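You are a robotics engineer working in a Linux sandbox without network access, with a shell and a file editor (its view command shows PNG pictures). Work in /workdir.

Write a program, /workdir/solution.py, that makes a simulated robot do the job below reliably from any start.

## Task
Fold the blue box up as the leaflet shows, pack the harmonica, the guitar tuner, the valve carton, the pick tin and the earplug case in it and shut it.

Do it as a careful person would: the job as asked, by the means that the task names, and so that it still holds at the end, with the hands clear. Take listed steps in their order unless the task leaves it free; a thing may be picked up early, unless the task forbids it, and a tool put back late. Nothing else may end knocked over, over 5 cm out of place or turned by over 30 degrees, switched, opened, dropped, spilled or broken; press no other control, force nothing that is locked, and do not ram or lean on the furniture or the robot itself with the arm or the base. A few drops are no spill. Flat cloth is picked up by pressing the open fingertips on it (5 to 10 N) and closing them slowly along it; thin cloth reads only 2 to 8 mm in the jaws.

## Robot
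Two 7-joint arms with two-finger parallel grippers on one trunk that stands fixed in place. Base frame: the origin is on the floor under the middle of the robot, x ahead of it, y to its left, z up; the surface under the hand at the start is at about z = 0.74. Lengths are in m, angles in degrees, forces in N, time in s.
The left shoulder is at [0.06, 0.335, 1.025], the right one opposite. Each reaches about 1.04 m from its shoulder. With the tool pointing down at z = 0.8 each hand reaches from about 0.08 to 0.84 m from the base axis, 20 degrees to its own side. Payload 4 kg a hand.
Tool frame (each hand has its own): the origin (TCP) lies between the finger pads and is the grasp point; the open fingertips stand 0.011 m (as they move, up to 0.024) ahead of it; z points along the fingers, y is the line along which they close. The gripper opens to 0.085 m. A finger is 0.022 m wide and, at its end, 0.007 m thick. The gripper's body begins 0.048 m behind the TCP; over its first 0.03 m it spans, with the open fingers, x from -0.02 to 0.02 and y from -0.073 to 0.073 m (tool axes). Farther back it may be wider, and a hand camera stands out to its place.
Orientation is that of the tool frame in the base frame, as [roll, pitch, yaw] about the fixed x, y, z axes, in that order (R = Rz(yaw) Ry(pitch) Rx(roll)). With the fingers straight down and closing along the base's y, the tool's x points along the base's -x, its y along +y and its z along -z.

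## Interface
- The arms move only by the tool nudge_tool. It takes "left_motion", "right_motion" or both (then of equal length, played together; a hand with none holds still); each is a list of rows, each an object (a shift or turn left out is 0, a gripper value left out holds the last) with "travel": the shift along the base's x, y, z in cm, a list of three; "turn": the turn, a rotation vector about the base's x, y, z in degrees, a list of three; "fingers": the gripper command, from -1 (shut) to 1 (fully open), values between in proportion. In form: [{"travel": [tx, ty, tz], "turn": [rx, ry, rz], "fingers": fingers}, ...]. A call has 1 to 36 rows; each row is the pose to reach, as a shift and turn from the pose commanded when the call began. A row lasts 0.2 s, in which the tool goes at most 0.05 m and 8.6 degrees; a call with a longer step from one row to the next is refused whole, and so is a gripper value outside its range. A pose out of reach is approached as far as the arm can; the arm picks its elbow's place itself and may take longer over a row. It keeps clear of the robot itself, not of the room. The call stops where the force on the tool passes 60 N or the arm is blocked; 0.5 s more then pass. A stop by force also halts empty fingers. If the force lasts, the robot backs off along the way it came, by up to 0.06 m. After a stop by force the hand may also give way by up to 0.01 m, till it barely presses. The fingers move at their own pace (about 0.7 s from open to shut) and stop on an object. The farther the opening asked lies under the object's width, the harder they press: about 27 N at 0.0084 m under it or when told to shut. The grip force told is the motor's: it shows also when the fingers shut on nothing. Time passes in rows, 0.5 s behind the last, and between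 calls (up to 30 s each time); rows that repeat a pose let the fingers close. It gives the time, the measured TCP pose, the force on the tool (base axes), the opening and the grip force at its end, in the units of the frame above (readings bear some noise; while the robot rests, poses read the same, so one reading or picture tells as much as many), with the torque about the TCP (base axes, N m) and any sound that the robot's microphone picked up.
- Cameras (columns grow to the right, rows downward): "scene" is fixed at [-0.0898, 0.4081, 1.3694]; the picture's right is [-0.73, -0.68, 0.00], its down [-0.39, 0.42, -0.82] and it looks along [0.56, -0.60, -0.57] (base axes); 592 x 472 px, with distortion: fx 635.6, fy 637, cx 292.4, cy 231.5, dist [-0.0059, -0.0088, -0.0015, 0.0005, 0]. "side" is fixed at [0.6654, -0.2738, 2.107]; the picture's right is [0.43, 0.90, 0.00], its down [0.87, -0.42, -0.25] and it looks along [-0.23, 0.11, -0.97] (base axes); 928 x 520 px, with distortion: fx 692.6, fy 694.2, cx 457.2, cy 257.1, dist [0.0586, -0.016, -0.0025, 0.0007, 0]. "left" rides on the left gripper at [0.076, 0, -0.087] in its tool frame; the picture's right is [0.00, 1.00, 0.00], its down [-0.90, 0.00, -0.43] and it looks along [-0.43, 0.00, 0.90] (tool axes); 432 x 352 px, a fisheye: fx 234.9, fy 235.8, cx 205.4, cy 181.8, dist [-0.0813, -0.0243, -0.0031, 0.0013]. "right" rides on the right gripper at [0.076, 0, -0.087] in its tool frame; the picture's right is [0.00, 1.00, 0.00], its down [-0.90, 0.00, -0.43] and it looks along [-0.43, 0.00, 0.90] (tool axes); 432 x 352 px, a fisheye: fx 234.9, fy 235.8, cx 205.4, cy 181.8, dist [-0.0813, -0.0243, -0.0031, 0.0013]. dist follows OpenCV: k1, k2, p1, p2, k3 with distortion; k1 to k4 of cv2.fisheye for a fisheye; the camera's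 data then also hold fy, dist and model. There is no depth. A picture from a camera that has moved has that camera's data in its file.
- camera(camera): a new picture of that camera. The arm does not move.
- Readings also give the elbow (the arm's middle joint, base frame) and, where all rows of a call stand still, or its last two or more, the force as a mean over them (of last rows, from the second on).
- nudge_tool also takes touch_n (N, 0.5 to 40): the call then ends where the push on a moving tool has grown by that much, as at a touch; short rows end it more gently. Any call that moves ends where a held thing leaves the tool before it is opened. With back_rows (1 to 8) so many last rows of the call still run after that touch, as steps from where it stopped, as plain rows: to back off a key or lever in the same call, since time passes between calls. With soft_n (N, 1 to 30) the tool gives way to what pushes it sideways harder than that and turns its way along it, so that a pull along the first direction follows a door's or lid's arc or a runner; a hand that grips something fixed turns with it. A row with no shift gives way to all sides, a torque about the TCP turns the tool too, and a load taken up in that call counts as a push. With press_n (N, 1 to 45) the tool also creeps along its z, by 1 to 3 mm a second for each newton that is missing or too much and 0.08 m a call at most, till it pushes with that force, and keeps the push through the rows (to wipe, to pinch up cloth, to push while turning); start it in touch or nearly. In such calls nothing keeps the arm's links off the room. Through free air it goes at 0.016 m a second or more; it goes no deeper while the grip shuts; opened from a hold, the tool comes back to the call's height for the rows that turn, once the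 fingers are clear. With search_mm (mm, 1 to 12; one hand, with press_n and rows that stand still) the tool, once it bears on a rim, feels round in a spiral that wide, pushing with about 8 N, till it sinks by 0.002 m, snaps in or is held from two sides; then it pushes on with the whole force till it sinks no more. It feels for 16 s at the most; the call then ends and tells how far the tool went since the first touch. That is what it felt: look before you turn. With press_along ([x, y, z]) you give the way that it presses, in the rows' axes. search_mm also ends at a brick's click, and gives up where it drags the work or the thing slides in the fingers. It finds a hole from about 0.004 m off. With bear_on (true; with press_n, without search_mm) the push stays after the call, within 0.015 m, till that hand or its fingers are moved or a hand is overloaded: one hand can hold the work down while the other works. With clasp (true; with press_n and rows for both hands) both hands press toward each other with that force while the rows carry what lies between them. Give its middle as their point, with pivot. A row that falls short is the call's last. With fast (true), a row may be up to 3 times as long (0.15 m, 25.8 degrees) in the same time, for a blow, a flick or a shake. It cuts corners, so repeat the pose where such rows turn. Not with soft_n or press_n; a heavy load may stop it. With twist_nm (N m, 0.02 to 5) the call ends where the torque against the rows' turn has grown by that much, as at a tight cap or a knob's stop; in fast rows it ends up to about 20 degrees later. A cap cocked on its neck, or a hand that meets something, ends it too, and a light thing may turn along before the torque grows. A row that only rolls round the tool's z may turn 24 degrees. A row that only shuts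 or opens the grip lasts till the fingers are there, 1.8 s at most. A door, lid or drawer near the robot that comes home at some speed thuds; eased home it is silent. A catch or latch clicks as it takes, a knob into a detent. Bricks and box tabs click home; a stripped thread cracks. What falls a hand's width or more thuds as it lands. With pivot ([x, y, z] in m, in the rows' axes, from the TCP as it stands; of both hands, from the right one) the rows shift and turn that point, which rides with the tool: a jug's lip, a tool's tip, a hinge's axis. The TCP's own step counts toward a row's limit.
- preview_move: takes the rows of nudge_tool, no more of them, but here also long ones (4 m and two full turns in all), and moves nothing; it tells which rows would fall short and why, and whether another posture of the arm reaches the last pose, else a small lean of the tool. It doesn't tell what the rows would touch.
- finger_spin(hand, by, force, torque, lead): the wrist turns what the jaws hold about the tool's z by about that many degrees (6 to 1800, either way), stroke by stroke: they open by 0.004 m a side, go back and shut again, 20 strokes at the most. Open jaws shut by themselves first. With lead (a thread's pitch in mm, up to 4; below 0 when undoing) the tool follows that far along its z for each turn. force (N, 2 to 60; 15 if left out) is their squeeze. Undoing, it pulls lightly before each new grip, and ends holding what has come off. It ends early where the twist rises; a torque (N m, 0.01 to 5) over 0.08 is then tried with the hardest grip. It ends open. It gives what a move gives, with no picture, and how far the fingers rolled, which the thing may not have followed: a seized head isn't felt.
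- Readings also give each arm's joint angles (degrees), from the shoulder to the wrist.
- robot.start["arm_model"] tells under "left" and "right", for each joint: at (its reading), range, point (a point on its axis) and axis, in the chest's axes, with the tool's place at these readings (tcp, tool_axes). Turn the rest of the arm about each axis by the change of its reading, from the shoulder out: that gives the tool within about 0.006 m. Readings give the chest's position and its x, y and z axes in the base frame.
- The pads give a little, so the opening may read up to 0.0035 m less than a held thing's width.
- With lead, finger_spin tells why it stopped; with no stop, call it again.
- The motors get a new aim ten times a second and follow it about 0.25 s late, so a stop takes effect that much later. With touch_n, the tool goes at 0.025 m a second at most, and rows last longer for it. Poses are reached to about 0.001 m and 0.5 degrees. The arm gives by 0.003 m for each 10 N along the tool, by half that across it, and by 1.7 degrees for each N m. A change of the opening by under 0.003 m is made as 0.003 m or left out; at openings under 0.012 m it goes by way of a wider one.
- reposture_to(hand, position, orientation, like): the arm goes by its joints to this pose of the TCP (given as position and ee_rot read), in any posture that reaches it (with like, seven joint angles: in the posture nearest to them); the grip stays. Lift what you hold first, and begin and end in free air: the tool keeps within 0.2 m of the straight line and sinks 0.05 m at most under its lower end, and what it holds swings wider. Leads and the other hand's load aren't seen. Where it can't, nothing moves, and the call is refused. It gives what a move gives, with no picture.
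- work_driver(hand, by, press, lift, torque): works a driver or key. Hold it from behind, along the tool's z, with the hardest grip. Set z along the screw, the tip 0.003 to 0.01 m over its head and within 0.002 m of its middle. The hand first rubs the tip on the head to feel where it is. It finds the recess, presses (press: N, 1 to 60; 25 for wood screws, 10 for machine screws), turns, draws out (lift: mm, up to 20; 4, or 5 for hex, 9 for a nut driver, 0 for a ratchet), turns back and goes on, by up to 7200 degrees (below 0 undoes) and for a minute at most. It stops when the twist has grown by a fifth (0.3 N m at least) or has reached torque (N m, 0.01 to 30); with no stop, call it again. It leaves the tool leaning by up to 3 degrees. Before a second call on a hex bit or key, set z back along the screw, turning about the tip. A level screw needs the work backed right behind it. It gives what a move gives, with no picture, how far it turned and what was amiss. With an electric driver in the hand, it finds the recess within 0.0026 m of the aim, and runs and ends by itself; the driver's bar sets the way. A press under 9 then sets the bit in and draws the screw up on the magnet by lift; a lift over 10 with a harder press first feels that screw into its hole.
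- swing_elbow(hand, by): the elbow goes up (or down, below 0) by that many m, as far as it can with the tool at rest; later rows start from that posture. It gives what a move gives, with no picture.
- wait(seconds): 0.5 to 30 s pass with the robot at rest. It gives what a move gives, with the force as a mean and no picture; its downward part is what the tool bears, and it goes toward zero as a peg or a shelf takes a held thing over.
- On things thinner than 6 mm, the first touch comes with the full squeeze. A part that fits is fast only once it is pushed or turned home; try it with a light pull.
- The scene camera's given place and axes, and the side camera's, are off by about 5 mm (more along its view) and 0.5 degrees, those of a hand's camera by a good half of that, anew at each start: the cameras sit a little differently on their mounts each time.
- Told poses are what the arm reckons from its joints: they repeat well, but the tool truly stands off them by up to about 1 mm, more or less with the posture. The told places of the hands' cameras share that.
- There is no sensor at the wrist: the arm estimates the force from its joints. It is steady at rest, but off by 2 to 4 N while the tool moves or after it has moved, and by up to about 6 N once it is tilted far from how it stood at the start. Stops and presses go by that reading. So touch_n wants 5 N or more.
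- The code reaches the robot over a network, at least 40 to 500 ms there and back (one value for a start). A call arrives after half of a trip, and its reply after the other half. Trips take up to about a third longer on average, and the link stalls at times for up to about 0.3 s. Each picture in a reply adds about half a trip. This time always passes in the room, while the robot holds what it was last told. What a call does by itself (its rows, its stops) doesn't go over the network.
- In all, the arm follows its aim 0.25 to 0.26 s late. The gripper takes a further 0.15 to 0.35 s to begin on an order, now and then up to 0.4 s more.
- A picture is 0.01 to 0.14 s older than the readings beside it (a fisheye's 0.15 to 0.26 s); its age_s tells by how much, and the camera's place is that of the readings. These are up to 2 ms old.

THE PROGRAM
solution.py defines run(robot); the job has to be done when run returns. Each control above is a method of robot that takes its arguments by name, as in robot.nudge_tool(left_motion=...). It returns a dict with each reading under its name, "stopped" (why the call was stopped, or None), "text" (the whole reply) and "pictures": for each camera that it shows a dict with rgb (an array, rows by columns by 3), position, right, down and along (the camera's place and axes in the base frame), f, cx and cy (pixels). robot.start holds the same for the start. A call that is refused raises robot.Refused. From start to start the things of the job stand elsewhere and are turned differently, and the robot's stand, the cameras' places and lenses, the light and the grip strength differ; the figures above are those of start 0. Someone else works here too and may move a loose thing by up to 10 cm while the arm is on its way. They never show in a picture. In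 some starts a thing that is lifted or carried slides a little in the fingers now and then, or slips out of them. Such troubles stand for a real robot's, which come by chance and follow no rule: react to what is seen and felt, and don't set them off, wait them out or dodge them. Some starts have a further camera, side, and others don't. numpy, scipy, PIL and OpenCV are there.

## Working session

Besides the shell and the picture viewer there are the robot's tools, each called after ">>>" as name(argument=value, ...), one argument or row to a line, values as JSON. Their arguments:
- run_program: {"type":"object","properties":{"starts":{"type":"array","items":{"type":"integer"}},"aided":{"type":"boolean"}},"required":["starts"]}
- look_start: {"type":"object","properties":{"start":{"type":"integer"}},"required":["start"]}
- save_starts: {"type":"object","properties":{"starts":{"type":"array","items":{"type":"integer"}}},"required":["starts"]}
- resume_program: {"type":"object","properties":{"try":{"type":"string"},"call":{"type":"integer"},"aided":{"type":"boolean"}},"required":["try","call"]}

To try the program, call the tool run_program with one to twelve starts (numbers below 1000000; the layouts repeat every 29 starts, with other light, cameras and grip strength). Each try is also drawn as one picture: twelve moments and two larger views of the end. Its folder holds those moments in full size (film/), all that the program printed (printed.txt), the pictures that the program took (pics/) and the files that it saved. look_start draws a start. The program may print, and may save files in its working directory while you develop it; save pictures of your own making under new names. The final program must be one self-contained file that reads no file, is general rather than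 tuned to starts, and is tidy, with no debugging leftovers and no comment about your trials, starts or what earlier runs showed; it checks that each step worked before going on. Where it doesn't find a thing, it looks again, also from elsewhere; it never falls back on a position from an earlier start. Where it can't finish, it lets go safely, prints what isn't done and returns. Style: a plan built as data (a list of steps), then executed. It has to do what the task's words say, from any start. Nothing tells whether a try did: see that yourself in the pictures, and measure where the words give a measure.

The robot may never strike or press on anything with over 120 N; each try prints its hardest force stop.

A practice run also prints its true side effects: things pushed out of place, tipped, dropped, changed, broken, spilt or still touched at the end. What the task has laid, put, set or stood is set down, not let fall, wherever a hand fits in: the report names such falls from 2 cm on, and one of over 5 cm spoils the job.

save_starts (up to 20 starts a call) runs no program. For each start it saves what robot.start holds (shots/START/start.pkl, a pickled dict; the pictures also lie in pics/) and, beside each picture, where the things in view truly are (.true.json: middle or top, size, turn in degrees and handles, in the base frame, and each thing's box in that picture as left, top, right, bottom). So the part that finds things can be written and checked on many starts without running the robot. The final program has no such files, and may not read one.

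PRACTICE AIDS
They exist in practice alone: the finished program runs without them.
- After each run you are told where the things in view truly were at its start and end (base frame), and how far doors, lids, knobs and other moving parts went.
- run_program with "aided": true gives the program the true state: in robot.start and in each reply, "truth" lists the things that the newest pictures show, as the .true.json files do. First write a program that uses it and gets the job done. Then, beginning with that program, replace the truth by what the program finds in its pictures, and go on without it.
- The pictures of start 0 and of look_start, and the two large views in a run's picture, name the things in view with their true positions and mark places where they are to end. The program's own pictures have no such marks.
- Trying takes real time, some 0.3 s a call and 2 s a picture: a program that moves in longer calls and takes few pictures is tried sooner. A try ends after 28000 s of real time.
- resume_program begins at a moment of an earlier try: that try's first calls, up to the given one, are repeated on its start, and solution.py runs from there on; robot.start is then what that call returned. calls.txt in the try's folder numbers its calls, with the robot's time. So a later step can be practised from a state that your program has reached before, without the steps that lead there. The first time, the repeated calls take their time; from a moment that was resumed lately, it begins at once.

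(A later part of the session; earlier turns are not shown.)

>>> run_program(
  starts=[272,273,274,275,276,277,278,280,281,282,296,401],
  aided=false,
)

```text
start 272: the program ran to its end; ended at 1144 s after 508 calls; force stops 0; side effects: none; picture: runs/102_start272/film.png
truly, at the start (base frame, m): blue box middle [0.478, -0.213, 0.741], turned -172.0 degrees; harmonica middle [0.437, 0.082, 0.749], turned -44.0 degrees; blue box inside top [0.478, -0.215, 0.743], turned -172.0 degrees; guitar tuner middle [0.562, 0.113, 0.748], turned -98.0 degrees; valve carton middle [0.672, 0.093, 0.752], turned 95.0 degrees; pick tin middle [0.61, 0.215, 0.749], turned 142.0 degrees; earplug case middle [0.49, 0.196, 0.749], turned -110.0 degrees; folded orange t-shirt middle [0.513, 0.44, 0.771], turned -89.0 degrees; folded orange t-shirt middle [0.523, 0.444, 0.75], turned -91.0 degrees; blue box front wall middle [0.463, -0.106, 0.741], turned to -0.0 degrees (shut 90.0, open 0.0); blue box wall top middle [0.46, -0.076, 0.741], turned to -0.0 degrees (shut 90.0, open 0.0); blue box inner wall middle [0.456, -0.047, 0.741], turned to -0.0 degrees (shut 90.0, open 0.0); blue box right front ear middle [0.342, -0.123, 0.741], turned to -0.0 degrees (shut 90.0, open 0.0); blue box right side middle [0.355, -0.229, 0.741], turned to 0.0 degrees (shut 90.0, open 0.0); blue box left front ear middle [0.586, -0.09, 0.741], turned to -0.0 degrees (shut 90.0, open 0.0); blue box left side middle [0.6, -0.197, 0.741], turned to 0.0 degrees (shut 90.0, open 0.0)
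truly, at the end (base frame, m): blue box middle [0.47, -0.154, 0.741], turned -177.0 degrees; harmonica middle [0.469, -0.205, 0.752], turned 3.0 degrees; guitar tuner middle [0.49, -0.135, 0.751], turned -87.0 degrees; valve carton middle [0.447, -0.137, 0.755], turned 93.0 degrees; pick tin middle [0.415, -0.154, 0.752], turned 93.0 degrees; earplug case middle [0.526, -0.149, 0.752], turned -87.0 degrees; blue box wall top middle [0.466, -0.075, 0.794], turned to 90.9 degrees (shut 90.0, open 0.0); blue box front wall middle [0.466, -0.072, 0.768], turned to 89.5 degrees (shut 90.0, open 0.0); blue box inner wall middle [0.466, -0.078, 0.768], turned to 89.6 degrees (shut 90.0, open 0.0); blue box lid middle [0.47, -0.161, 0.794], turned to 93.0 degrees (shut 90.0, open 0.0); blue box lid flap middle [0.466, -0.083, 0.771], turned to 85.5 degrees (shut 90.0, open 0.0); blue box right front ear middle [0.398, -0.079, 0.768], turned to 89.6 degrees (shut 90.0, open 0.0); blue box left front ear middle [0.533, -0.072, 0.768], turned to 89.6 degrees (shut 90.0, open 0.0); blue box back wall middle [0.474, -0.236, 0.768], turned to 87.7 degrees (shut 90.0, open 0.0); blue box right back ear middle [0.406, -0.235, 0.768], turned to 89.5 degrees (shut 90.0, open 0.0); blue box left back ear middle [0.541, -0.229, 0.768], turned to 89.5 degrees (shut 90.0, open 0.0)
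truly, parts that move: blue box front wall turns from 90 (shut) to 0 (open) degrees: -0 at the start, -0.2 to 90.5 on the way, 89.5 at the end; blue box wall top turns from 90 (shut) to 0 (open) degrees: -0 at the start, -0.2 to 94.9 on the way, 90.9 at the end; blue box inner wall turns from 90 (shut) to 0 (open) degrees: -0 at the start, -0 to 154.9 on the way, 89.6 at the end; blue box right front ear turns from 90 (shut) to 0 (open) degrees: -0 at the start, -25.7 to 148.5 on the way, 89.6 at the end; blue box right side turns from 90 (shut) to 0 (open) degrees: 0 at the start, 0 to 145.4 on the way, 89.6 at the end; blue box left front ear turns from 90 (shut) to 0 (open) degrees: -0 at the start, -27 to 144.7 on the way, 89.6 at the end; blue box left side turns from 90 (shut) to 0 (open) degrees: 0 at the start, 0 to 145.9 on the way, 89.6 at the end; blue box back wall turns from 90 (shut) to 0 (open) degrees: -0 at the start, -0.4 to 90.5 on the way, 87.7 at the end
The box is folded, packed and shut.

start 273: the program ran to its end; ended at 1352 s after 558 calls; force stops 0; side effects: none; picture: runs/102_start273/film.png
truly, at the start (base frame, m): blue box middle [0.462, -0.189, 0.741], turned 168.0 degrees; harmonica middle [0.353, 0.102, 0.749], turned -70.0 degrees; blue box inside top [0.462, -0.19, 0.743], turned 168.0 degrees; guitar tuner middle [0.584, 0.086, 0.748], turned -11.0 degrees; valve carton middle [0.462, 0.259, 0.752], turned -59.0 degrees; pick tin middle [0.493, 0.107, 0.749], turned 121.0 degrees; earplug case middle [0.339, 0.341, 0.749], turned -156.0 degrees; blue box front wall middle [0.484, -0.083, 0.741], turned to -0.0 degrees (shut 90.0, open 0.0); blue box left front ear middle [0.605, -0.109, 0.741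], turned to -0.0 degrees (shut 90.0, open 0.0); blue box wall top middle [0.49, -0.053, 0.741], turned to -0.0 degrees (shut 90.0, open 0.0); blue box left side middle [0.583, -0.214, 0.741], turned to 0.0 degrees (shut 90.0, open 0.0); blue box inner wall middle [0.496, -0.025, 0.741], turned to -0.0 degrees (shut 90.0, open 0.0); blue box right front ear middle [0.364, -0.058, 0.741], turned to -0.0 degrees (shut 90.0, open 0.0); blue box back wall middle [0.44, -0.295, 0.741], turned to -0.0 degrees (shut 90.0, open 0.0); blue box right side middle [0.342, -0.163, 0.741], turned to 0.0 degrees (shut 90.0, open 0.0); blue box left back ear middle [0.561, -0.319, 0.741], turned to 0.0 degrees (shut 90.0, open 0.0)
truly, at the end (base frame, m): blue box middle [0.475, -0.124, 0.741], turned -177.0 degrees; harmonica middle [0.473, -0.175, 0.752], turned 3.0 degrees; blue box inside top [0.475, -0.126, 0.743], turned -177.0 degrees; guitar tuner middle [0.494, -0.105, 0.751], turned -87.0 degrees; valve carton middle [0.463, -0.107, 0.755], turned -87.0 degrees; pick tin middle [0.42, -0.125, 0.752], turned 93.0 degrees; earplug case middle [0.53, -0.121, 0.752], turned -88.0 degrees; blue box wall top middle [0.471, -0.046, 0.794], turned to 91.0 degrees (shut 90.0, open 0.0); blue box front wall middle [0.471, -0.042, 0.768], turned to 89.5 degrees (shut 90.0, open 0.0); blue box inner wall middle [0.471, -0.049, 0.768], turned to 89.5 degrees (shut 90.0, open 0.0); blue box lid middle [0.475, -0.131, 0.793], turned to 93.1 degrees (shut 90.0, open 0.0); blue box lid flap middle [0.471, -0.053, 0.77], turned to 85.4 degrees (shut 90.0, open 0.0); blue box right front ear middle [0.404, -0.049, 0.768], turned to 89.6 degrees (shut 90.0, open 0.0); blue box left front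 ear middle [0.538, -0.042, 0.768], turned to 89.6 degrees (shut 90.0, open 0.0); blue box back wall middle [0.479, -0.207, 0.768], turned to 87.7 degrees (shut 90.0, open 0.0); blue box right back ear middle [0.411, -0.206, 0.768], turned to 89.5 degrees (shut 90.0, open 0.0)
truly, parts that move: blue box front wall turns from 90 (shut) to 0 (open) degrees: -0 at the start, -0.2 to 90.5 on the way, 89.5 at the end; blue box left front ear turns from 90 (shut) to 0 (open) degrees: -0 at the start, -27.9 to 145.6 on the way, 89.6 at the end; blue box wall top turns from 90 (shut) to 0 (open) degrees: -0 at the start, -0 to 95.1 on the way, 91 at the end; blue box left side turns from 90 (shut) to 0 (open) degrees: 0 at the start, 0 to 146.6 on the way, 89.7 at the end; blue box inner wall turns from 90 (shut) to 0 (open) degrees: -0 at the start, -0 to 154.9 on the way, 89.5 at the end; blue box right front ear turns from 90 (shut) to 0 (open) degrees: -0 at the start, -27.7 to 149 on the way, 89.6 at the end; blue box back wall turns from 90 (shut) to 0 (open) degrees: -0 at the start, -0.6 to 90.5 on the way, 87.7 at the end; blue box right side turns from 90 (shut) to 0 (open) degrees: 0 at the start, 0 to 146.1 on the way, 89.6 at the end
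roll the inner wall in and lock it: the left hand was stopped: stopped in row 2 (left hand): the held thing left the tool; the commanded pose is now the measured one; the front wall stands at 50 degrees
pack the pick tin: it is not seen in its place
The box is folded, packed and shut.

start 274: the program ran to its end; ended at 1183 s after 513 calls; force stops 0; side effects: none; picture: runs/102_start274/film.png
truly, at the start (base frame, m): blue box middle [0.442, -0.162, 0.741], turned 171.0 degrees; harmonica middle [0.631, 0.104, 0.749], turned 159.0 degrees; blue box inside top [0.441, -0.164, 0.743], turned 171.0 degrees; guitar tuner middle [0.524, 0.186, 0.748], turned 63.0 degrees; valve carton middle [0.574, 0.324, 0.752], turned -36.0 degrees; pick tin middle [0.414, 0.341, 0.749], turned -168.0 degrees; earplug case middle [0.323, 0.21, 0.749], turned 84.0 degrees; blue box left side middle [0.563, -0.182, 0.741], turned to 0.0 degrees (shut 90.0, open 0.0); blue box left front ear middle [0.581, -0.076, 0.741], turned to -0.0 degrees (shut 90.0, open 0.0); blue box left back ear middle [0.545, -0.288, 0.741], turned to 0.0 degrees (shut 90.0, open 0.0); blue box front wall middle [0.459, -0.055, 0.741], turned to -0.0 degrees (shut 90.0, open 0.0); blue box back wall middle [0.424, -0.269, 0.741], turned to -0.0 degrees (shut 90.0, open 0.0); blue box wall top middle [0.464, -0.026, 0.741], turned to -0.0 degrees (shut 90.0, open 0.0); blue box inner wall middle [0.469, 0.003, 0.741], turned to -0.0 degrees (shut 90.0, open 0.0); blue box right side middle [0.32, -0.142, 0.741], turned to -0.0 degrees (shut 90.0, open 0.0); box leaflet middle [0.793, -0.164, 0.873], turned -82.0 degrees
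truly, at the end (base frame, m): blue box middle [0.468, -0.124, 0.741], turned -177.0 degrees; harmonica middle [0.471, -0.175, 0.752], turned -177.0 degrees; blue box inside top [0.468, -0.125, 0.743], turned -177.0 degrees; guitar tuner middle [0.489, -0.107, 0.751], turned 93.0 degrees; valve carton middle [0.453, -0.111, 0.755], turned -87.0 degrees; pick tin middle [0.421, -0.127, 0.752], turned -87.0 degrees; earplug case middle [0.525, -0.121, 0.752], turned 93.0 degrees; blue box wall top middle [0.464, -0.045, 0.795], turned to 90.5 degrees (shut 90.0, open 0.0); blue box front wall middle [0.464, -0.042, 0.768], turned to 89.5 degrees (shut 90.0, open 0.0); blue box inner wall middle [0.464, -0.049, 0.768], turned to 90.0 degrees (shut 90.0, open 0.0); blue box lid flap middle [0.465, -0.053, 0.771], turned to 85.7 degrees (shut 90.0, open 0.0); blue box lid middle [0.469, -0.131, 0.794], turned to 92.8 degrees (shut 90.0, open 0.0); blue box right front ear middle [0.397, -0.049, 0.768], turned to 89.6 degrees (shut 90.0, open 0.0); blue box left front ear middle [0.531, -0.042, 0.768], turned to 89.6 degrees (shut 90.0, open 0.0); blue box back wall middle [0.473, -0.206, 0.768], turned to 87.7 degrees (shut 90.0, open 0.0); blue box right back ear middle [0.405, -0.206, 0.768], turned to 89.5 degrees (shut 90.0, open 0.0)
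truly, parts that move: blue box left side turns from 90 (shut) to 0 (open) degrees: 0 at the start, 0 to 146 on the way, 89.7 at the end; blue box left front ear turns from 90 (shut) to 0 (open) degrees: -0 at the start, -27.3 to 145.1 on the way, 89.6 at the end; blue box left back ear turns from 90 (shut) to 0 (open) degrees: 0 at the start, -27.3 to 147.1 on the way, 89.5 at the end; blue box front wall turns from 90 (shut) to 0 (open) degrees: -0 at the start, -0.2 to 90.5 on the way, 89.5 at the end; blue box back wall turns from 90 (shut) to 0 (open) degrees: -0 at the start, -0.6 to 90.4 on the way, 87.7 at the end; blue box wall top turns from 90 (shut) to 0 (open) degrees: -0 at the start, -0 to 95 on the way, 90.5 at the end; blue box inner wall turns from 90 (shut) to 0 (open) degrees: -0 at the start, -0 to 154.5 on the way, 90 at the end; blue box right side turns from 90 (shut) to 0 (open) degrees: -0 at the start, -0 to 145.9 on the way, 89.6 at the end
The box is folded, packed and shut.

start 275: the program ran to its end; ended at 1278 s after 521 calls; force stops 0; side effects: none; picture: runs/102_start275/film.png
truly, at the start (base frame, m): blue box middle [0.398, -0.215, 0.741], turned -155.0 degrees; harmonica middle [0.313, 0.054, 0.749], turned 176.0 degrees; blue box inside top [0.399, -0.217, 0.743], turned -155.0 degrees; guitar tuner middle [0.578, 0.119, 0.748], turned -63.0 degrees; valve carton middle [0.429, 0.05, 0.752], turned 146.0 degrees; pick tin middle [0.517, 0.024, 0.749], turned 87.0 degrees; earplug case middle [0.384, 0.274, 0.749], turned -109.0 degrees; box leaflet middle [0.705, -0.285, 0.873], turned -77.0 degrees; blue box left back ear middle [0.555, -0.26, 0.741], turned to 0.0 degrees (shut 90.0, open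 0.0); blue box left lid wing middle [0.591, -0.362, 0.741], turned to 0.0 degrees (shut 90.0, open 0.0); blue box back wall middle [0.444, -0.313, 0.741], turned to -0.0 degrees (shut 90.0, open 0.0); blue box lid middle [0.488, -0.406, 0.741], turned to 0.0 degrees (shut 90.0, open 0.0); blue box left side middle [0.51, -0.163, 0.741], turned to 0.0 degrees (shut 90.0, open 0.0); blue box lid flap middle [0.529, -0.496, 0.741], turned to 0.0 degrees (shut 90.0, open 0.0); blue box right lid wing middle [0.387, -0.457, 0.741], turned to 0.0 degrees (shut 90.0, open 0.0); blue box right back ear middle [0.332, -0.365, 0.741], turned to 0.0 degrees (shut 90.0, open 0.0)
truly, at the end (base frame, m): blue box middle [0.427, -0.181, 0.741], turned -177.0 degrees; harmonica middle [0.427, -0.231, 0.752], turned -177.0 degrees; blue box inside top [0.427, -0.183, 0.743], turned -177.0 degrees; guitar tuner middle [0.447, -0.162, 0.751], turned -87.0 degrees; valve carton middle [0.412, -0.165, 0.755], turned 93.0 degrees; pick tin middle [0.38, -0.181, 0.752], turned 93.0 degrees; earplug case middle [0.483, -0.176, 0.752], turned -87.0 degrees; blue box wall top middle [0.423, -0.103, 0.795], turned to 90.1 degrees (shut 90.0, open 0.0); blue box front wall middle [0.422, -0.099, 0.768], turned to 89.5 degrees (shut 90.0, open 0.0); blue box inner wall middle [0.423, -0.106, 0.768], turned to 90.4 degrees (shut 90.0, open 0.0); blue box lid middle [0.427, -0.188, 0.793], turned to 93.0 degrees (shut 90.0, open 0.0); blue box lid flap middle [0.423, -0.11, 0.77], turned to 85.4 degrees (shut 90.0, open 0.0); blue box right front ear middle [0.355, -0.106, 0.768], turned to 89.6 degrees (shut 90.0, open 0.0); blue box left front ear middle [0.49, -0.099, 0.768], turned to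 89.6 degrees (shut 90.0, open 0.0); blue box back wall middle [0.431, -0.264, 0.768], turned to 87.7 degrees (shut 90.0, open 0.0); blue box right back ear middle [0.363, -0.263, 0.768], turned to 89.5 degrees (shut 90.0, open 0.0)
truly, parts that move: blue box left back ear turns from 90 (shut) to 0 (open) degrees: 0 at the start, -27.9 to 148.3 on the way, 89.6 at the end; blue box left lid wing turns from 90 (shut) to 0 (open) degrees: 0 at the start, 0 to 164.2 on the way, 98 at the end; blue box back wall turns from 90 (shut) to 0 (open) degrees: -0 at the start, -0.6 to 90.3 on the way, 87.7 at the end; blue box lid turns from 90 (shut) to 0 (open) degrees: 0 at the start, -0.2 to 93 on the way, 93 at the end; blue box left side turns from 90 (shut) to 0 (open) degrees: 0 at the start, 0 to 146.8 on the way, 89.6 at the end; blue box lid flap turns from 90 (shut) to 0 (open) degrees: 0 at the start, 0 to 101.9 on the way, 85.4 at the end; blue box right lid wing turns from 90 (shut) to 0 (open) degrees: 0 at the start, 0 to 165.4 on the way, 98.6 at the end; blue box right back ear turns from 90 (shut) to 0 (open) degrees: 0 at the start, -21.6 to 146.6 on the way, 89.5 at the end
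The box is folded, packed and shut.

start 276: the program ran to its end; ended at 1235 s after 546 calls; force stops 0; side effects: none; picture: runs/102_start276/film.png
truly, at the start (base frame, m): blue box middle [0.429, -0.157, 0.741], turned -167.0 degrees; harmonica middle [0.366, 0.258, 0.749], turned 119.0 degrees; blue box inside top [0.429, -0.159, 0.743], turned -167.0 degrees; guitar tuner middle [0.539, 0.185, 0.748], turned 169.0 degrees; valve carton middle [0.5, 0.083, 0.752], turned 87.0 degrees; pick tin middle [0.645, 0.105, 0.749], turned -171.0 degrees; earplug case middle [0.508, 0.301, 0.749], turned -174.0 degrees; blue box left side middle [0.549, -0.13, 0.741], turned to 0.0 degrees (shut 90.0, open 0.0); blue box left front ear middle [0.525, -0.025, 0.741], turned to -0.0 degrees (shut 90.0, open 0.0); blue box left back ear middle [0.572, -0.235, 0.741], turned to 0.0 degrees (shut 90.0, open 0.0); blue box front wall middle [0.405, -0.052, 0.741], turned to -0.0 degrees (shut 90.0, open 0.0); blue box back wall middle [0.452, -0.263, 0.741], turned to -0.0 degrees (shut 90.0, open 0.0); blue box wall top middle [0.398, -0.023, 0.741], turned to -0.0 degrees (shut 90.0, open 0.0); blue box inner wall middle [0.392, 0.006, 0.741], turned to -0.0 degrees (shut 90.0, open 0.0); blue box left lid wing middle [0.586, -0.342, 0.741], turned to 0.0 degrees (shut 90.0, open 0.0); blue box right side middle [0.308, -0.185, 0.741], turned to 0.0 degrees (shut 90.0, open 0.0)
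truly, at the end (base frame, m): blue box middle [0.471, -0.124, 0.741], turned -177.0 degrees; harmonica middle [0.472, -0.175, 0.752], turned -177.0 degrees; blue box inside top [0.471, -0.126, 0.743], turned -177.0 degrees; guitar tuner middle [0.492, -0.106, 0.751], turned 93.0 degrees; valve carton middle [0.459, -0.108, 0.755], turned 94.0 degrees; pick tin middle [0.427, -0.124, 0.752], turned -86.0 degrees; earplug case middle [0.528, -0.119, 0.752], turned -87.0 degrees; blue box wall top middle [0.467, -0.046, 0.795], turned to 89.7 degrees (shut 90.0, open 0.0); blue box front wall middle [0.467, -0.043, 0.768], turned to 89.5 degrees (shut 90.0, open 0.0); blue box inner wall middle [0.467, -0.049, 0.768], turned to 90.8 degrees (shut 90.0, open 0.0); blue box lid middle [0.472, -0.131, 0.793], turned to 93.1 degrees (shut 90.0, open 0.0); blue box lid flap middle [0.467, -0.054, 0.77], turned to 85.4 degrees (shut 90.0, open 0.0); blue box right front ear middle [0.4, -0.05, 0.768], turned to 89.6 degrees (shut 90.0, open 0.0); blue box left front ear middle [0.534, -0.042, 0.768], turned to 89.6 degrees (shut 90.0, open 0.0); blue box back wall middle [0.476, -0.207, 0.768], turned to 87.7 degrees (shut 90.0, open 0.0); blue box right back ear middle [0.409, -0.207, 0.768], turned to 89.5 degrees (shut 90.0, open 0.0)
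truly, parts that move: blue box left side turns from 90 (shut) to 0 (open) degrees: 0 at the start, 0 to 145.2 on the way, 89.6 at the end; blue box left front ear turns from 90 (shut) to 0 (open) degrees: -0 at the start, -25.1 to 145.5 on the way, 89.6 at the end; blue box left back ear turns from 90 (shut) to 0 (open) degrees: 0 at the start, -25.1 to 147.2 on the way, 89.5 at the end; blue box front wall turns from 90 (shut) to 0 (open) degrees: -0 at the start, -0.2 to 90.5 on the way, 89.5 at the end; blue box back wall turns from 90 (shut) to 0 (open) degrees: -0 at the start, -0.4 to 90.5 on the way, 87.7 at the end; blue box wall top turns from 90 (shut) to 0 (open) degrees: -0 at the start, -0 to 95 on the way, 89.7 at the end; blue box inner wall turns from 90 (shut) to 0 (open) degrees: -0 at the start, -0 to 154.9 on the way, 90.8 at the end; blue box left lid wing turns from 90 (shut) to 0 (open) degrees: 0 at the start, 0 to 161.8 on the way, 96.5 at the end
pack the earplug case: the left hand was stopped: stopped in row 18 (left hand): the held thing left the tool; the commanded pose is now the measured one; it is not seen in its place
The box is folded, packed and shut.

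start 277: the program ran to its end; ended at 1252 s after 518 calls; force stops 0; side effects: none; picture: runs/102_start277/film.png
truly, at the start (base frame, m): blue box middle [0.452, -0.142, 0.741], turned 174.0 degrees; harmonica middle [0.365, 0.084, 0.749], turned -163.0 degrees; blue box inside top [0.452, -0.143, 0.743], turned 174.0 degrees; guitar tuner middle [0.367, 0.184, 0.748], turned 153.0 degrees; valve carton middle [0.613, 0.078, 0.752], turned -66.0 degrees; pick tin middle [0.542, 0.18, 0.749], turned 6.0 degrees; earplug case middle [0.411, 0.296, 0.749], turned -144.0 degrees; orange t-shirt middle [0.665, 0.444, 0.778], its own corners (two of the hem, then the upper outer ends) [[0.653, 0.425, 0.745], [0.662, 0.477, 0.746], [0.636, 0.533, 0.745], [0.726, 0.395, 0.745]], the middle of its top edge [0.658, 0.47, 0.813], 18% lying open; card tray middle [0.665, 0.455, 0.762], turned -90.0 degrees; folded orange t-shirt middle [0.413, 0.49, 0.771], turned -89.0 degrees; folded orange t-shirt middle [0.423, 0.494, 0.75], turned -91.0 degrees; blue box front wall middle [0.463, -0.034, 0.741], turned to -0.0 degrees (shut 90.0, open 0.0); blue box right side middle [0.33, -0.13, 0.741], turned to 0.0 degrees (shut 90.0, open 0.0); blue box back wall middle [0.442, -0.249, 0.741], turned to -0.0 degrees (shut 90.0, open 0.0); blue box wall top middle [0.466, -0.004, 0.741], turned to -0.0 degrees (shut 90.0, open 0.0); blue box left side middle [0.575, -0.154, 0.741], turned to 0.0 degrees (shut 90.0, open 0.0)
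truly, at the end (base frame, m): blue box middle [0.459, -0.155, 0.741], turned -177.0 degrees; harmonica middle [0.461, -0.206, 0.752], turned -177.0 degrees; blue box inside top [0.459, -0.157, 0.743], turned -177.0 degrees; guitar tuner middle [0.479, -0.136, 0.751], turned 93.0 degrees; valve carton middle [0.444, -0.137, 0.755], turned -87.0 degrees; pick tin middle [0.412, -0.156, 0.752], turned 93.0 degrees; earplug case middle [0.516, -0.151, 0.752], turned -87.0 degrees; blue box wall top middle [0.455, -0.077, 0.795], turned to 90.0 degrees (shut 90.0, open 0.0); blue box front wall middle [0.455, -0.074, 0.768], turned to 89.5 degrees (shut 90.0, open 0.0); blue box inner wall middle [0.455, -0.08, 0.768], turned to 90.5 degrees (shut 90.0, open 0.0); blue box lid middle [0.459, -0.162, 0.793], turned to 93.1 degrees (shut 90.0, open 0.0); blue box lid flap middle [0.456, -0.085, 0.77], turned to 85.4 degrees (shut 90.0, open 0.0); blue box right front ear middle [0.388, -0.08, 0.768], turned to 89.6 degrees (shut 90.0, open 0.0); blue box left front ear middle [0.522, -0.074, 0.768], turned to 89.6 degrees (shut 90.0, open 0.0); blue box back wall middle [0.463, -0.238, 0.768], turned to 87.7 degrees (shut 90.0, open 0.0); blue box right back ear middle [0.396, -0.237, 0.768], turned to 89.5 degrees (shut 90.0, open 0.0)
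truly, parts that move: blue box front wall turns from 90 (shut) to 0 (open) degrees: -0 at the start, -0.2 to 90.5 on the way, 89.5 at the end; blue box right side turns from 90 (shut) to 0 (open) degrees: 0 at the start, 0 to 146.6 on the way, 89.6 at the end; blue box back wall turns from 90 (shut) to 0 (open) degrees: -0 at the start, -0.6 to 90.4 on the way, 87.7 at the end; blue box wall top turns from 90 (shut) to 0 (open) degrees: -0 at the start, -0 to 95 on the way, 90 at the end; blue box left side turns from 90 (shut) to 0 (open) degrees: 0 at the start, 0 to 146.6 on the way, 89.6 at the end; blue box right front ear turns from 90 (shut) to 0 (open) degrees: -0 at the start, -27.9 to 147.4 on the way, 89.6 at the end; blue box inner wall turns from 90 (shut) to 0 (open) degrees: -0 at the start, -0 to 154.8 on the way, 90.5 at the end; blue box right back ear turns from 90 (shut) to 0 (open) degrees: 0 at the start, -27.9 to 146.3 on the way, 89.5 at the end
The box is folded, packed and shut.

start 278: the program ran to its end; ended at 1356 s after 539 calls; force stops 0; side effects: none; picture: runs/102_start278/film.png
truly, at the start (base frame, m): blue box middle [0.524, -0.176, 0.741], turned 172.0 degrees; harmonica middle [0.729, 0.127, 0.749], turned -72.0 degrees; blue box inside top [0.523, -0.177, 0.743], turned 172.0 degrees; guitar tuner middle [0.643, 0.092, 0.748], turned -102.0 degrees; valve carton middle [0.462, 0.356, 0.752], turned -144.0 degrees; pick tin middle [0.46, 0.219, 0.749], turned -109.0 degrees; earplug case middle [0.564, 0.316, 0.749], turned -141.0 degrees; blue box front wall middle [0.539, -0.069, 0.741], turned to -0.0 degrees (shut 90.0, open 0.0); blue box wall top middle [0.544, -0.039, 0.741], turned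 to -0.0 degrees (shut 90.0, open 0.0); blue box inner wall middle [0.548, -0.01, 0.741], turned to -0.0 degrees (shut 90.0, open 0.0); blue box right side middle [0.402, -0.158, 0.741], turned to 0.0 degrees (shut 90.0, open 0.0); blue box left side middle [0.646, -0.194, 0.741], turned to 0.0 degrees (shut 90.0, open 0.0); blue box right front ear middle [0.418, -0.051, 0.741], turned to -0.0 degrees (shut 90.0, open 0.0); blue box left front ear middle [0.661, -0.087, 0.741], turned to -0.0 degrees (shut 90.0, open 0.0); folded orange t-shirt middle [0.513, 0.54, 0.771], turned -89.0 degrees; blue box back wall middle [0.508, -0.283, 0.741], turned to -0.0 degrees (shut 90.0, open 0.0)
truly, at the end (base frame, m): blue box middle [0.477, -0.127, 0.741], turned -177.0 degrees; harmonica middle [0.481, -0.179, 0.752], turned 3.0 degrees; guitar tuner middle [0.499, -0.111, 0.751], turned -87.0 degrees; valve carton middle [0.463, -0.112, 0.755], turned 93.0 degrees; pick tin middle [0.43, -0.13, 0.752], turned -87.0 degrees; earplug case middle [0.535, -0.123, 0.752], turned -87.0 degrees; blue box wall top middle [0.472, -0.049, 0.794], turned to 91.2 degrees (shut 90.0, open 0.0); blue box front wall middle [0.472, -0.046, 0.768], turned to 89.5 degrees (shut 90.0, open 0.0); blue box inner wall middle [0.473, -0.052, 0.768], turned to 89.3 degrees (shut 90.0, open 0.0); blue box lid middle [0.477, -0.135, 0.794], turned to 92.9 degrees (shut 90.0, open 0.0); blue box lid flap middle [0.473, -0.057, 0.771], turned to 85.5 degrees (shut 90.0, open 0.0); blue box right front ear middle [0.405, -0.053, 0.768], turned to 89.6 degrees (shut 90.0, open 0.0); blue box left front ear middle [0.54, -0.045, 0.768], turned to 89.6 degrees (shut 90.0, open 0.0); blue box back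 wall middle [0.481, -0.21, 0.768], turned to 87.7 degrees (shut 90.0, open 0.0); blue box right back ear middle [0.414, -0.21, 0.768], turned to 89.5 degrees (shut 90.0, open 0.0); blue box left back ear middle [0.548, -0.202, 0.768], turned to 89.5 degrees (shut 90.0, open 0.0)
truly, parts that move: blue box front wall turns from 90 (shut) to 0 (open) degrees: -0 at the start, -0.2 to 90.5 on the way, 89.5 at the end; blue box wall top turns from 90 (shut) to 0 (open) degrees: -0 at the start, -0 to 95.1 on the way, 91.2 at the end; blue box inner wall turns from 90 (shut) to 0 (open) degrees: -0 at the start, -0 to 153.5 on the way, 89.3 at the end; blue box right side turns from 90 (shut) to 0 (open) degrees: 0 at the start, 0 to 146.8 on the way, 89.6 at the end; blue box left side turns from 90 (shut) to 0 (open) degrees: 0 at the start, 0 to 145.5 on the way, 89.6 at the end; blue box right front ear turns from 90 (shut) to 0 (open) degrees: -0 at the start, -27.9 to 146.3 on the way, 89.6 at the end; blue box left front ear turns from 90 (shut) to 0 (open) degrees: -0 at the start, -25.8 to 147.4 on the way, 89.6 at the end; blue box back wall turns from 90 (shut) to 0 (open) degrees: -0 at the start, -0.5 to 90.4 on the way, 87.7 at the end
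roll the inner wall in and lock it: the left hand was stopped: stopped in row 2 (left hand): the held thing left the tool; the commanded pose is now the measured one; the front wall stands at 51 degrees
The box is folded, packed and shut.

start 280: the program ran to its end; ended at 1250 s after 521 calls; force stops 0; side effects: none; picture: runs/102_start280/film.png
truly, at the start (base frame, m): blue box middle [0.561, -0.227, 0.741], turned 177.0 degrees; harmonica middle [0.466, 0.181, 0.749], turned 99.0 degrees; blue box inside top [0.561, -0.229, 0.743], turned 177.0 degrees; guitar tuner middle [0.763, 0.099, 0.748], turned 64.0 degrees; valve carton middle [0.596, 0.031, 0.752], turned 146.0 degrees; pick tin middle [0.578, 0.184, 0.749], turned -24.0 degrees; earplug case middle [0.736, 0.009, 0.749], turned -159.0 degrees; blue box right side middle [0.438, -0.222, 0.741], turned to 0.0 degrees (shut 90.0, open 0.0); blue box right front ear middle [0.443, -0.115, 0.741], turned to -0.0 degrees (shut 90.0, open 0.0); blue box front wall middle [0.566, -0.119, 0.741], turned to -0.0 degrees (shut 90.0, open 0.0); blue box right back ear middle [0.434, -0.329, 0.741], turned to 0.0 degrees (shut 90.0, open 0.0); blue box back wall middle [0.556, -0.336, 0.741], turned to -0.0 degrees (shut 90.0, open 0.0); folded orange t-shirt middle [0.563, 0.44, 0.771], turned -89.0 degrees; blue box wall top middle [0.567, -0.089, 0.741], turned to -0.0 degrees (shut 90.0, open 0.0); blue box inner wall middle [0.569, -0.06, 0.741], turned to -0.0 degrees (shut 90.0, open 0.0); folded orange t-shirt middle [0.573, 0.444, 0.75], turned -91.0 degrees
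truly, at the end (base frame, m): blue box middle [0.509, -0.158, 0.741], turned -177.0 degrees; harmonica middle [0.507, -0.209, 0.752], turned -177.0 degrees; blue box inside top [0.509, -0.159, 0.743], turned -177.0 degrees; guitar tuner middle [0.528, -0.139, 0.751], turned 93.0 degrees; valve carton middle [0.494, -0.143, 0.755], turned 93.0 degrees; earplug case middle [0.565, -0.152, 0.752], turned -87.0 degrees; blue box wall top middle [0.505, -0.079, 0.795], turned to 90.1 degrees (shut 90.0, open 0.0); blue box front wall middle [0.505, -0.076, 0.768], turned to 89.5 degrees (shut 90.0, open 0.0); blue box inner wall middle [0.505, -0.083, 0.768], turned to 90.4 degrees (shut 90.0, open 0.0); blue box lid middle [0.51, -0.165, 0.794], turned to 92.7 degrees (shut 90.0, open 0.0); blue box lid flap middle [0.505, -0.087, 0.772], turned to 85.8 degrees (shut 90.0, open 0.0); blue box right front ear middle [0.437, -0.083, 0.768], turned to 89.6 degrees (shut 90.0, open 0.0); blue box left front ear middle [0.572, -0.076, 0.768], turned to 89.6 degrees (shut 90.0, open 0.0); blue box back wall middle [0.514, -0.24, 0.768], turned to 87.7 degrees (shut 90.0, open 0.0); blue box right back ear middle [0.447, -0.24, 0.768], turned to 89.5 degrees (shut 90.0, open 0.0); blue box left back ear middle [0.581, -0.232, 0.768], turned to 89.5 degrees (shut 90.0, open 0.0)
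truly, parts that move: blue box right side turns from 90 (shut) to 0 (open) degrees: 0 at the start, 0 to 145 on the way, 89.6 at the end; blue box right front ear turns from 90 (shut) to 0 (open) degrees: -0 at the start, -24.6 to 147.7 on the way, 89.6 at the end; blue box front wall turns from 90 (shut) to 0 (open) degrees: -0 at the start, -0.2 to 90.5 on the way, 89.5 at the end; blue box right back ear turns from 90 (shut) to 0 (open) degrees: 0 at the start, -24.6 to 149.4 on the way, 89.5 at the end; blue box back wall turns from 90 (shut) to 0 (open) degrees: -0 at the start, -0.7 to 90.5 on the way, 87.7 at the end; blue box wall top turns from 90 (shut) to 0 (open) degrees: -0 at the start, -0.2 to 95 on the way, 90.1 at the end; blue box inner wall turns from 90 (shut) to 0 (open) degrees: -0 at the start, -0 to 151.6 on the way, 90.4 at the end; blue box left side turns from 90 (shut) to 0 (open) degrees: 0 at the start, 0 to 145.4 on the way, 89.6 at the end
The box is folded, packed and shut.

start 281: the program ran to its end; ended at 1309 s after 530 calls; force stops 0; side effects: none; picture: runs/102_start281/film.png
truly, at the start (base frame, m): blue box middle [0.378, -0.123, 0.741], turned -176.0 degrees; harmonica middle [0.367, 0.153, 0.749], turned 164.0 degrees; blue box inside top [0.378, -0.124, 0.743], turned -176.0 degrees; guitar tuner middle [0.503, 0.256, 0.748], turned 122.0 degrees; valve carton middle [0.512, 0.111, 0.752], turned 33.0 degrees; pick tin middle [0.296, 0.363, 0.749], turned 67.0 degrees; earplug case middle [0.305, 0.284, 0.749], turned -142.0 degrees; box leaflet middle [0.702, -0.166, 0.873], turned -106.0 degrees; blue box left side middle [0.501, -0.114, 0.741], turned to 0.0 degrees (shut 90.0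, open 0.0); blue box left front ear middle [0.493, -0.007, 0.741], turned to -0.0 degrees (shut 90.0, open 0.0); orange t-shirt middle [0.615, 0.494, 0.778], its own corners (two of the hem, then the upper outer ends) [[0.603, 0.475, 0.745], [0.612, 0.527, 0.746], [0.586, 0.583, 0.745], [0.676, 0.445, 0.745]], the middle of its top edge [0.608, 0.52, 0.813], 18% lying open; blue box left back ear middle [0.508, -0.221, 0.741], turned to 0.0 degrees (shut 90.0, open 0.0); folded orange t-shirt middle [0.363, 0.54, 0.771], turned -89.0 degrees; card tray middle [0.615, 0.505, 0.762], turned -90.0 degrees; blue box front wall middle [0.37, -0.014, 0.741], turned to -0.0 degrees (shut 90.0, open 0.0); blue box wall top middle [0.368, 0.015, 0.741], turned to -0.0 degrees (shut 90.0, open 0.0)
truly, at the end (base frame, m): blue box middle [0.359, -0.145, 0.741], turned -166.0 degrees; harmonica middle [0.372, -0.195, 0.752], turned -166.0 degrees; blue box inside top [0.359, -0.147, 0.743], turned -166.0 degrees; guitar tuner middle [0.377, -0.125, 0.751], turned 104.0 degrees; valve carton middle [0.334, -0.134, 0.755], turned -76.0 degrees; pick tin middle [0.305, -0.158, 0.752], turned 104.0 degrees; earplug case middle [0.414, -0.13, 0.752], turned -76.0 degrees; blue box wall top middle [0.339, -0.069, 0.795], turned to 89.7 degrees (shut 90.0, open 0.0); blue box front wall middle [0.339, -0.066, 0.768], turned to 89.5 degrees (shut 90.0, open 0.0); blue box inner wall middle [0.34, -0.073, 0.768], turned to 90.7 degrees (shut 90.0, open 0.0); blue box lid middle [0.361, -0.152, 0.793], turned to 93.1 degrees (shut 90.0, open 0.0); blue box lid flap middle [0.341, -0.077, 0.77], turned to 85.4 degrees (shut 90.0, open 0.0); blue box right front ear middle [0.274,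 -0.086, 0.768], turned to 89.6 degrees (shut 90.0, open 0.0); blue box left front ear middle [0.405, -0.053, 0.768], turned to 89.6 degrees (shut 90.0, open 0.0); blue box back wall middle [0.38, -0.226, 0.768], turned to 87.7 degrees (shut 90.0, open 0.0); blue box right back ear middle [0.313, -0.238, 0.768], turned to 89.5 degrees (shut 90.0, open 0.0)
truly, parts that move: blue box left side turns from 90 (shut) to 0 (open) degrees: 0 at the start, 0 to 146.7 on the way, 89.6 at the end; blue box left front ear turns from 90 (shut) to 0 (open) degrees: -0 at the start, -27.9 to 146.6 on the way, 89.6 at the end; blue box left back ear turns from 90 (shut) to 0 (open) degrees: 0 at the start, -27.9 to 148.5 on the way, 89.5 at the end; blue box front wall turns from 90 (shut) to 0 (open) degrees: -0 at the start, -0.2 to 90.6 on the way, 89.5 at the end; blue box wall top turns from 90 (shut) to 0 (open) degrees: -0 at the start, -0 to 95 on the way, 89.7 at the end; blue box back wall turns from 90 (shut) to 0 (open) degrees: -0 at the start, -0.7 to 90.5 on the way, 87.7 at the end; blue box inner wall turns from 90 (shut) to 0 (open) degrees: -0 at the start, -0 to 154.9 on the way, 90.7 at the end; blue box left lid wing turns from 90 (shut) to 0 (open) degrees: 0 at the start, 0 to 164.7 on the way, 98.3 at the end
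The box is folded, packed and shut.

start 282: the program ran to its end; ended at 1199 s after 525 calls; force stops 0; side effects: none; picture: runs/102_start282/film.png
truly, at the start (base frame, m): blue box middle [0.458, -0.254, 0.741], turned 163.0 degrees; harmonica middle [0.556, 0.066, 0.749], turned 99.0 degrees; blue box inside top [0.458, -0.256, 0.743], turned 163.0 degrees; guitar tuner middle [0.514, 0.241, 0.748], turned -6.0 degrees; valve carton middle [0.662, 0.128, 0.752], turned -169.0 degrees; pick tin middle [0.361, 0.028, 0.749], turned 97.0 degrees; earplug case middle [0.458, 0.158, 0.749], turned 145.0 degrees; blue box front wall middle [0.489, -0.15, 0.741], turned to -0.0 degrees (shut 90.0, open 0.0); blue box wall top middle [0.498, -0.122, 0.741], turned to -0.0 degrees (shut 90.0, open 0.0); blue box left side middle [0.576, -0.29, 0.741], turned to 0.0 degrees (shut 90.0, open 0.0); blue box left front ear middle [0.607, -0.186, 0.741], turned to -0.0 degrees (shut 90.0, open 0.0); blue box inner wall middle [0.506, -0.094, 0.741], turned to -0.0 degrees (shut 90.0, open 0.0); blue box back wall middle [0.427, -0.358, 0.741], turned to -0.0 degrees (shut 90.0, open 0.0); blue box right side middle [0.34, -0.219, 0.741], turned to 0.0 degrees (shut 90.0, open 0.0); blue box right front ear middle [0.371, -0.116, 0.741], turned to -0.0 degrees (shut 90.0, open 0.0); box leaflet middle [0.78, -0.207, 0.873], turned -77.0 degrees
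truly, at the end (base frame, m): blue box middle [0.477, -0.201, 0.741], turned -178.0 degrees; harmonica middle [0.475, -0.253, 0.752], turned -179.0 degrees; guitar tuner middle [0.499, -0.183, 0.751], turned -89.0 degrees; valve carton middle [0.458, -0.186, 0.755], turned 92.0 degrees; pick tin middle [0.426, -0.202, 0.752], turned 92.0 degrees; earplug case middle [0.534, -0.198, 0.752], turned -89.0 degrees; blue box wall top middle [0.475, -0.122, 0.795], turned to 90.4 degrees (shut 90.0, open 0.0); blue box front wall middle [0.475, -0.119, 0.768], turned to 89.5 degrees (shut 90.0, open 0.0); blue box inner wall middle [0.475, -0.126, 0.768], turned to 90.1 degrees (shut 90.0, open 0.0); blue box lid flap middle [0.475, -0.13, 0.77], turned to 85.2 degrees (shut 90.0, open 0.0); blue box lid middle [0.477, -0.208, 0.793], turned to 93.2 degrees (shut 90.0, open 0.0); blue box right front ear middle [0.407, -0.124, 0.768], turned to 89.6 degrees (shut 90.0, open 0.0); blue box left front ear middle [0.542, -0.121, 0.768], turned to 89.6 degrees (shut 90.0, open 0.0); blue box back wall middle [0.479, -0.283, 0.768], turned to 87.7 degrees (shut 90.0, open 0.0); blue box left back ear middle [0.546, -0.278, 0.768], turned to 89.5 degrees (shut 90.0, open 0.0); blue box right lid wing middle [0.388, -0.207, 0.773], turned to 99.3 degrees (shut 90.0, open 0.0)
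truly, parts that move: blue box front wall turns from 90 (shut) to 0 (open) degrees: -0 at the start, -0.2 to 90.5 on the way, 89.5 at the end; blue box wall top turns from 90 (shut) to 0 (open) degrees: -0 at the start, -0 to 95 on the way, 90.4 at the end; blue box left side turns from 90 (shut) to 0 (open) degrees: 0 at the start, 0 to 146.7 on the way, 89.7 at the end; blue box left front ear turns from 90 (shut) to 0 (open) degrees: -0 at the start, -27.9 to 147.9 on the way, 89.6 at the end; blue box inner wall turns from 90 (shut) to 0 (open) degrees: -0 at the start, -0 to 154.9 on the way, 90.1 at the end; blue box back wall turns from 90 (shut) to 0 (open) degrees: -0 at the start, -0.5 to 90.5 on the way, 87.7 at the end; blue box right side turns from 90 (shut) to 0 (open) degrees: 0 at the start, 0 to 146.7 on the way, 89.6 at the end; blue box right front ear turns from 90 (shut) to 0 (open) degrees: -0 at the start, -27.9 to 148.1 on the way, 89.6 at the end
pack the valve carton: it is not in the fingers; it is not seen in its place
The box is folded, packed and shut.

start 296: the program ran to its end; ended at 1222 s after 527 calls; force stops 0; side effects: none; picture: runs/102_start296/film.png
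truly, at the start (base frame, m): blue box middle [0.417, -0.085, 0.741], turned -177.0 degrees; harmonica middle [0.444, 0.328, 0.749], turned -118.0 degrees; blue box inside top [0.417, -0.086, 0.743], turned -177.0 degrees; guitar tuner middle [0.537, 0.329, 0.748], turned 120.0 degrees; valve carton middle [0.466, 0.191, 0.752], turned -62.0 degrees; pick tin middle [0.55, 0.139, 0.749], turned 91.0 degrees; earplug case middle [0.689, 0.13, 0.749], turned -82.0 degrees; blue box left side middle [0.54, -0.079, 0.741], turned to 0.0 degrees (shut 90.0, open 0.0); blue box front wall middle [0.412, 0.024, 0.741], turned to -0.0 degrees (shut 90.0, open 0.0); blue box left front ear middle [0.535, 0.029, 0.741], turned to -0.0 degrees (shut 90.0, open 0.0); blue box wall top middle [0.41, 0.054, 0.741], turned to -0.0 degrees (shut 90.0, open 0.0); blue box back wall middle [0.422, -0.193, 0.741], turned to -0.0 degrees (shut 90.0, open 0.0); blue box inner wall middle [0.409, 0.083, 0.741], turned to -0.0 degrees (shut 90.0, open 0.0); blue box left back ear middle [0.544, -0.186, 0.741], turned to 0.0 degrees (shut 90.0, open 0.0); blue box right side middle [0.294, -0.09, 0.741], turned to -0.0 degrees (shut 90.0, open 0.0); blue box right front ear middle [0.289, 0.017, 0.741], turned to -0.0 degrees (shut 90.0, open 0.0)
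truly, at the end (base frame, m): blue box middle [0.473, -0.078, 0.741], turned -177.0 degrees; harmonica middle [0.475, -0.128, 0.752], turned -177.0 degrees; blue box inside top [0.473, -0.08, 0.743], turned -177.0 degrees; guitar tuner middle [0.491, -0.058, 0.751], turned 93.0 degrees; valve carton middle [0.455, -0.06, 0.755], turned -87.0 degrees; pick tin middle [0.423, -0.079, 0.752], turned 93.0 degrees; earplug case middle [0.528, -0.074, 0.752], turned -87.0 degrees; blue box wall top middle [0.469, 0.0, 0.795], turned to 89.3 degrees (shut 90.0, open 0.0); blue box front wall middle [0.469, 0.003, 0.768], turned to 89.5 degrees (shut 90.0, open 0.0); blue box inner wall middle [0.469, -0.003, 0.768], turned to 91.2 degrees (shut 90.0, open 0.0); blue box lid middle [0.473, -0.085, 0.793], turned to 93.2 degrees (shut 90.0, open 0.0); blue box lid flap middle [0.469, -0.008, 0.77], turned to 85.3 degrees (shut 90.0, open 0.0); blue box right front ear middle [0.401, -0.003, 0.768], turned to 89.6 degrees (shut 90.0, open 0.0); blue box left front ear middle [0.536, 0.003, 0.768], turned to 89.6 degrees (shut 90.0, open 0.0); blue box back wall middle [0.477, -0.161, 0.768], turned to 87.7 degrees (shut 90.0, open 0.0); blue box left back ear middle [0.544, -0.153, 0.768], turned to 89.5 degrees (shut 90.0, open 0.0)
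truly, parts that move: blue box left side turns from 90 (shut) to 0 (open) degrees: 0 at the start, 0 to 146.6 on the way, 89.6 at the end; blue box front wall turns from 90 (shut) to 0 (open) degrees: -0 at the start, -0.2 to 90.5 on the way, 89.5 at the end; blue box left front ear turns from 90 (shut) to 0 (open) degrees: -0 at the start, -27.9 to 147.3 on the way, 89.6 at the end; blue box wall top turns from 90 (shut) to 0 (open) degrees: -0 at the start, -0.1 to 95 on the way, 89.3 at the end; blue box back wall turns from 90 (shut) to 0 (open) degrees: -0 at the start, -0.4 to 90.4 on the way, 87.7 at the end; blue box inner wall turns from 90 (shut) to 0 (open) degrees: -0 at the start, -0 to 154.9 on the way, 91.2 at the end; blue box left back ear turns from 90 (shut) to 0 (open) degrees: 0 at the start, -27.9 to 147.6 on the way, 89.5 at the end; blue box right side turns from 90 (shut) to 0 (open) degrees: -0 at the start, -0 to 146.7 on the way, 89.6 at the end
The box is folded, packed and shut.

start 401: the program ran to its end; ended at 1379 s after 598 calls; force stops 0; side effects: none; picture: runs/102_start401/film.png
truly, at the start (base frame, m): blue box middle [0.558, -0.347, 0.741], turned 166.0 degrees; harmonica middle [0.445, -0.094, 0.749], turned 64.0 degrees; blue box inside top [0.557, -0.349, 0.743], turned 166.0 degrees; guitar tuner middle [0.681, -0.041, 0.748], turned -62.0 degrees; valve carton middle [0.569, 0.078, 0.752], turned 134.0 degrees; pick tin middle [0.744, 0.072, 0.749], turned 3.0 degrees; earplug case middle [0.456, 0.049, 0.749], turned -135.0 degrees; blue box back wall middle [0.531, -0.452, 0.741], turned to -0.0 degrees (shut 90.0, open 0.0); blue box right back ear middle [0.412, -0.421, 0.741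], turned to 0.0 degrees (shut 90.0, open 0.0); blue box right side middle [0.439, -0.317, 0.741], turned to 0.0 degrees (shut 90.0, open 0.0); blue box lid middle [0.505, -0.552, 0.741], turned to 0.0 degrees (shut 90.0, open 0.0); blue box right lid wing middle [0.396, -0.527, 0.741], turned to 0.0 degrees (shut 90.0, open 0.0); blue box front wall middle [0.585, -0.242, 0.741], turned to -0.0 degrees (shut 90.0, open 0.0); blue box right front ear middle [0.465, -0.213, 0.741], turned to -0.0 degrees (shut 90.0, open 0.0); blue box left back ear middle [0.65, -0.482, 0.741], turned to 0.0 degrees (shut 90.0, open 0.0); blue box left side middle [0.677, -0.378, 0.741], turned to 0.0 degrees (shut 90.0, open 0.0)
truly, at the end (base frame, m): blue box middle [0.47, -0.157, 0.741], turned -178.0 degrees; harmonica middle [0.473, -0.209, 0.752], turned -178.0 degrees; blue box inside top [0.47, -0.159, 0.743], turned -178.0 degrees; guitar tuner middle [0.492, -0.139, 0.751], turned -88.0 degrees; valve carton middle [0.45, -0.141, 0.755], turned 92.0 degrees; pick tin middle [0.417, -0.158, 0.752], turned 92.0 degrees; earplug case middle [0.528, -0.154, 0.752], turned -88.0 degrees; blue box wall top middle [0.467, -0.078, 0.795], turned to 90.4 degrees (shut 90.0, open 0.0); blue box front wall middle [0.467, -0.075, 0.768], turned to 89.5 degrees (shut 90.0, open 0.0); blue box inner wall middle [0.467, -0.082, 0.768], turned to 90.1 degrees (shut 90.0, open 0.0); blue box lid flap middle [0.467, -0.086, 0.771], turned to 85.5 degrees (shut 90.0, open 0.0); blue box lid middle [0.47, -0.164, 0.794], turned to 92.9 degrees (shut 90.0, open 0.0); blue box right front ear middle [0.4, -0.081, 0.768], turned to 89.6 degrees (shut 90.0, open 0.0); blue box left front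 ear middle [0.534, -0.076, 0.768], turned to 89.6 degrees (shut 90.0, open 0.0); blue box back wall middle [0.473, -0.239, 0.768], turned to 87.7 degrees (shut 90.0, open 0.0); blue box right back ear middle [0.406, -0.238, 0.768], turned to 89.5 degrees (shut 90.0, open 0.0)
truly, parts that move: blue box back wall turns from 90 (shut) to 0 (open) degrees: -0 at the start, -0.3 to 90.4 on the way, 87.7 at the end; blue box right back ear turns from 90 (shut) to 0 (open) degrees: 0 at the start, -27.3 to 145.5 on the way, 89.5 at the end; blue box right side turns from 90 (shut) to 0 (open) degrees: 0 at the start, 0 to 146 on the way, 89.6 at the end; blue box lid turns from 90 (shut) to 0 (open) degrees: 0 at the start, -0.2 to 92.9 on the way, 92.9 at the end; blue box right lid wing turns from 90 (shut) to 0 (open) degrees: 0 at the start, 0 to 165 on the way, 98.3 at the end; blue box front wall turns from 90 (shut) to 0 (open) degrees: -0 at the start, -0.2 to 90.5 on the way, 89.5 at the end; blue box right front ear turns from 90 (shut) to 0 (open) degrees: -0 at the start, -27.4 to 147.1 on the way, 89.6 at the end; blue box left back ear turns from 90 (shut) to 0 (open) degrees: 0 at the start, -27.9 to 148.5 on the way, 89.4 at the end
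The box is folded, packed and shut.
```

```bash
cd /workdir; cmp solution.py w/sol_102.py && echo same; ls runs/102_start280/pics | tail -12; cat runs/102_start280/printed.txt | tail -30; wc solution.py
```

```text
same
537_left.json
537_left.png
539_right.json
539_right.png
549_left.json
549_left.png
551_right.json
551_right.png
572_left.json
572_left.png
574_right.json
574_right.png
The box is folded, packed and shut.
 1698 10722 85817 solution.py
```

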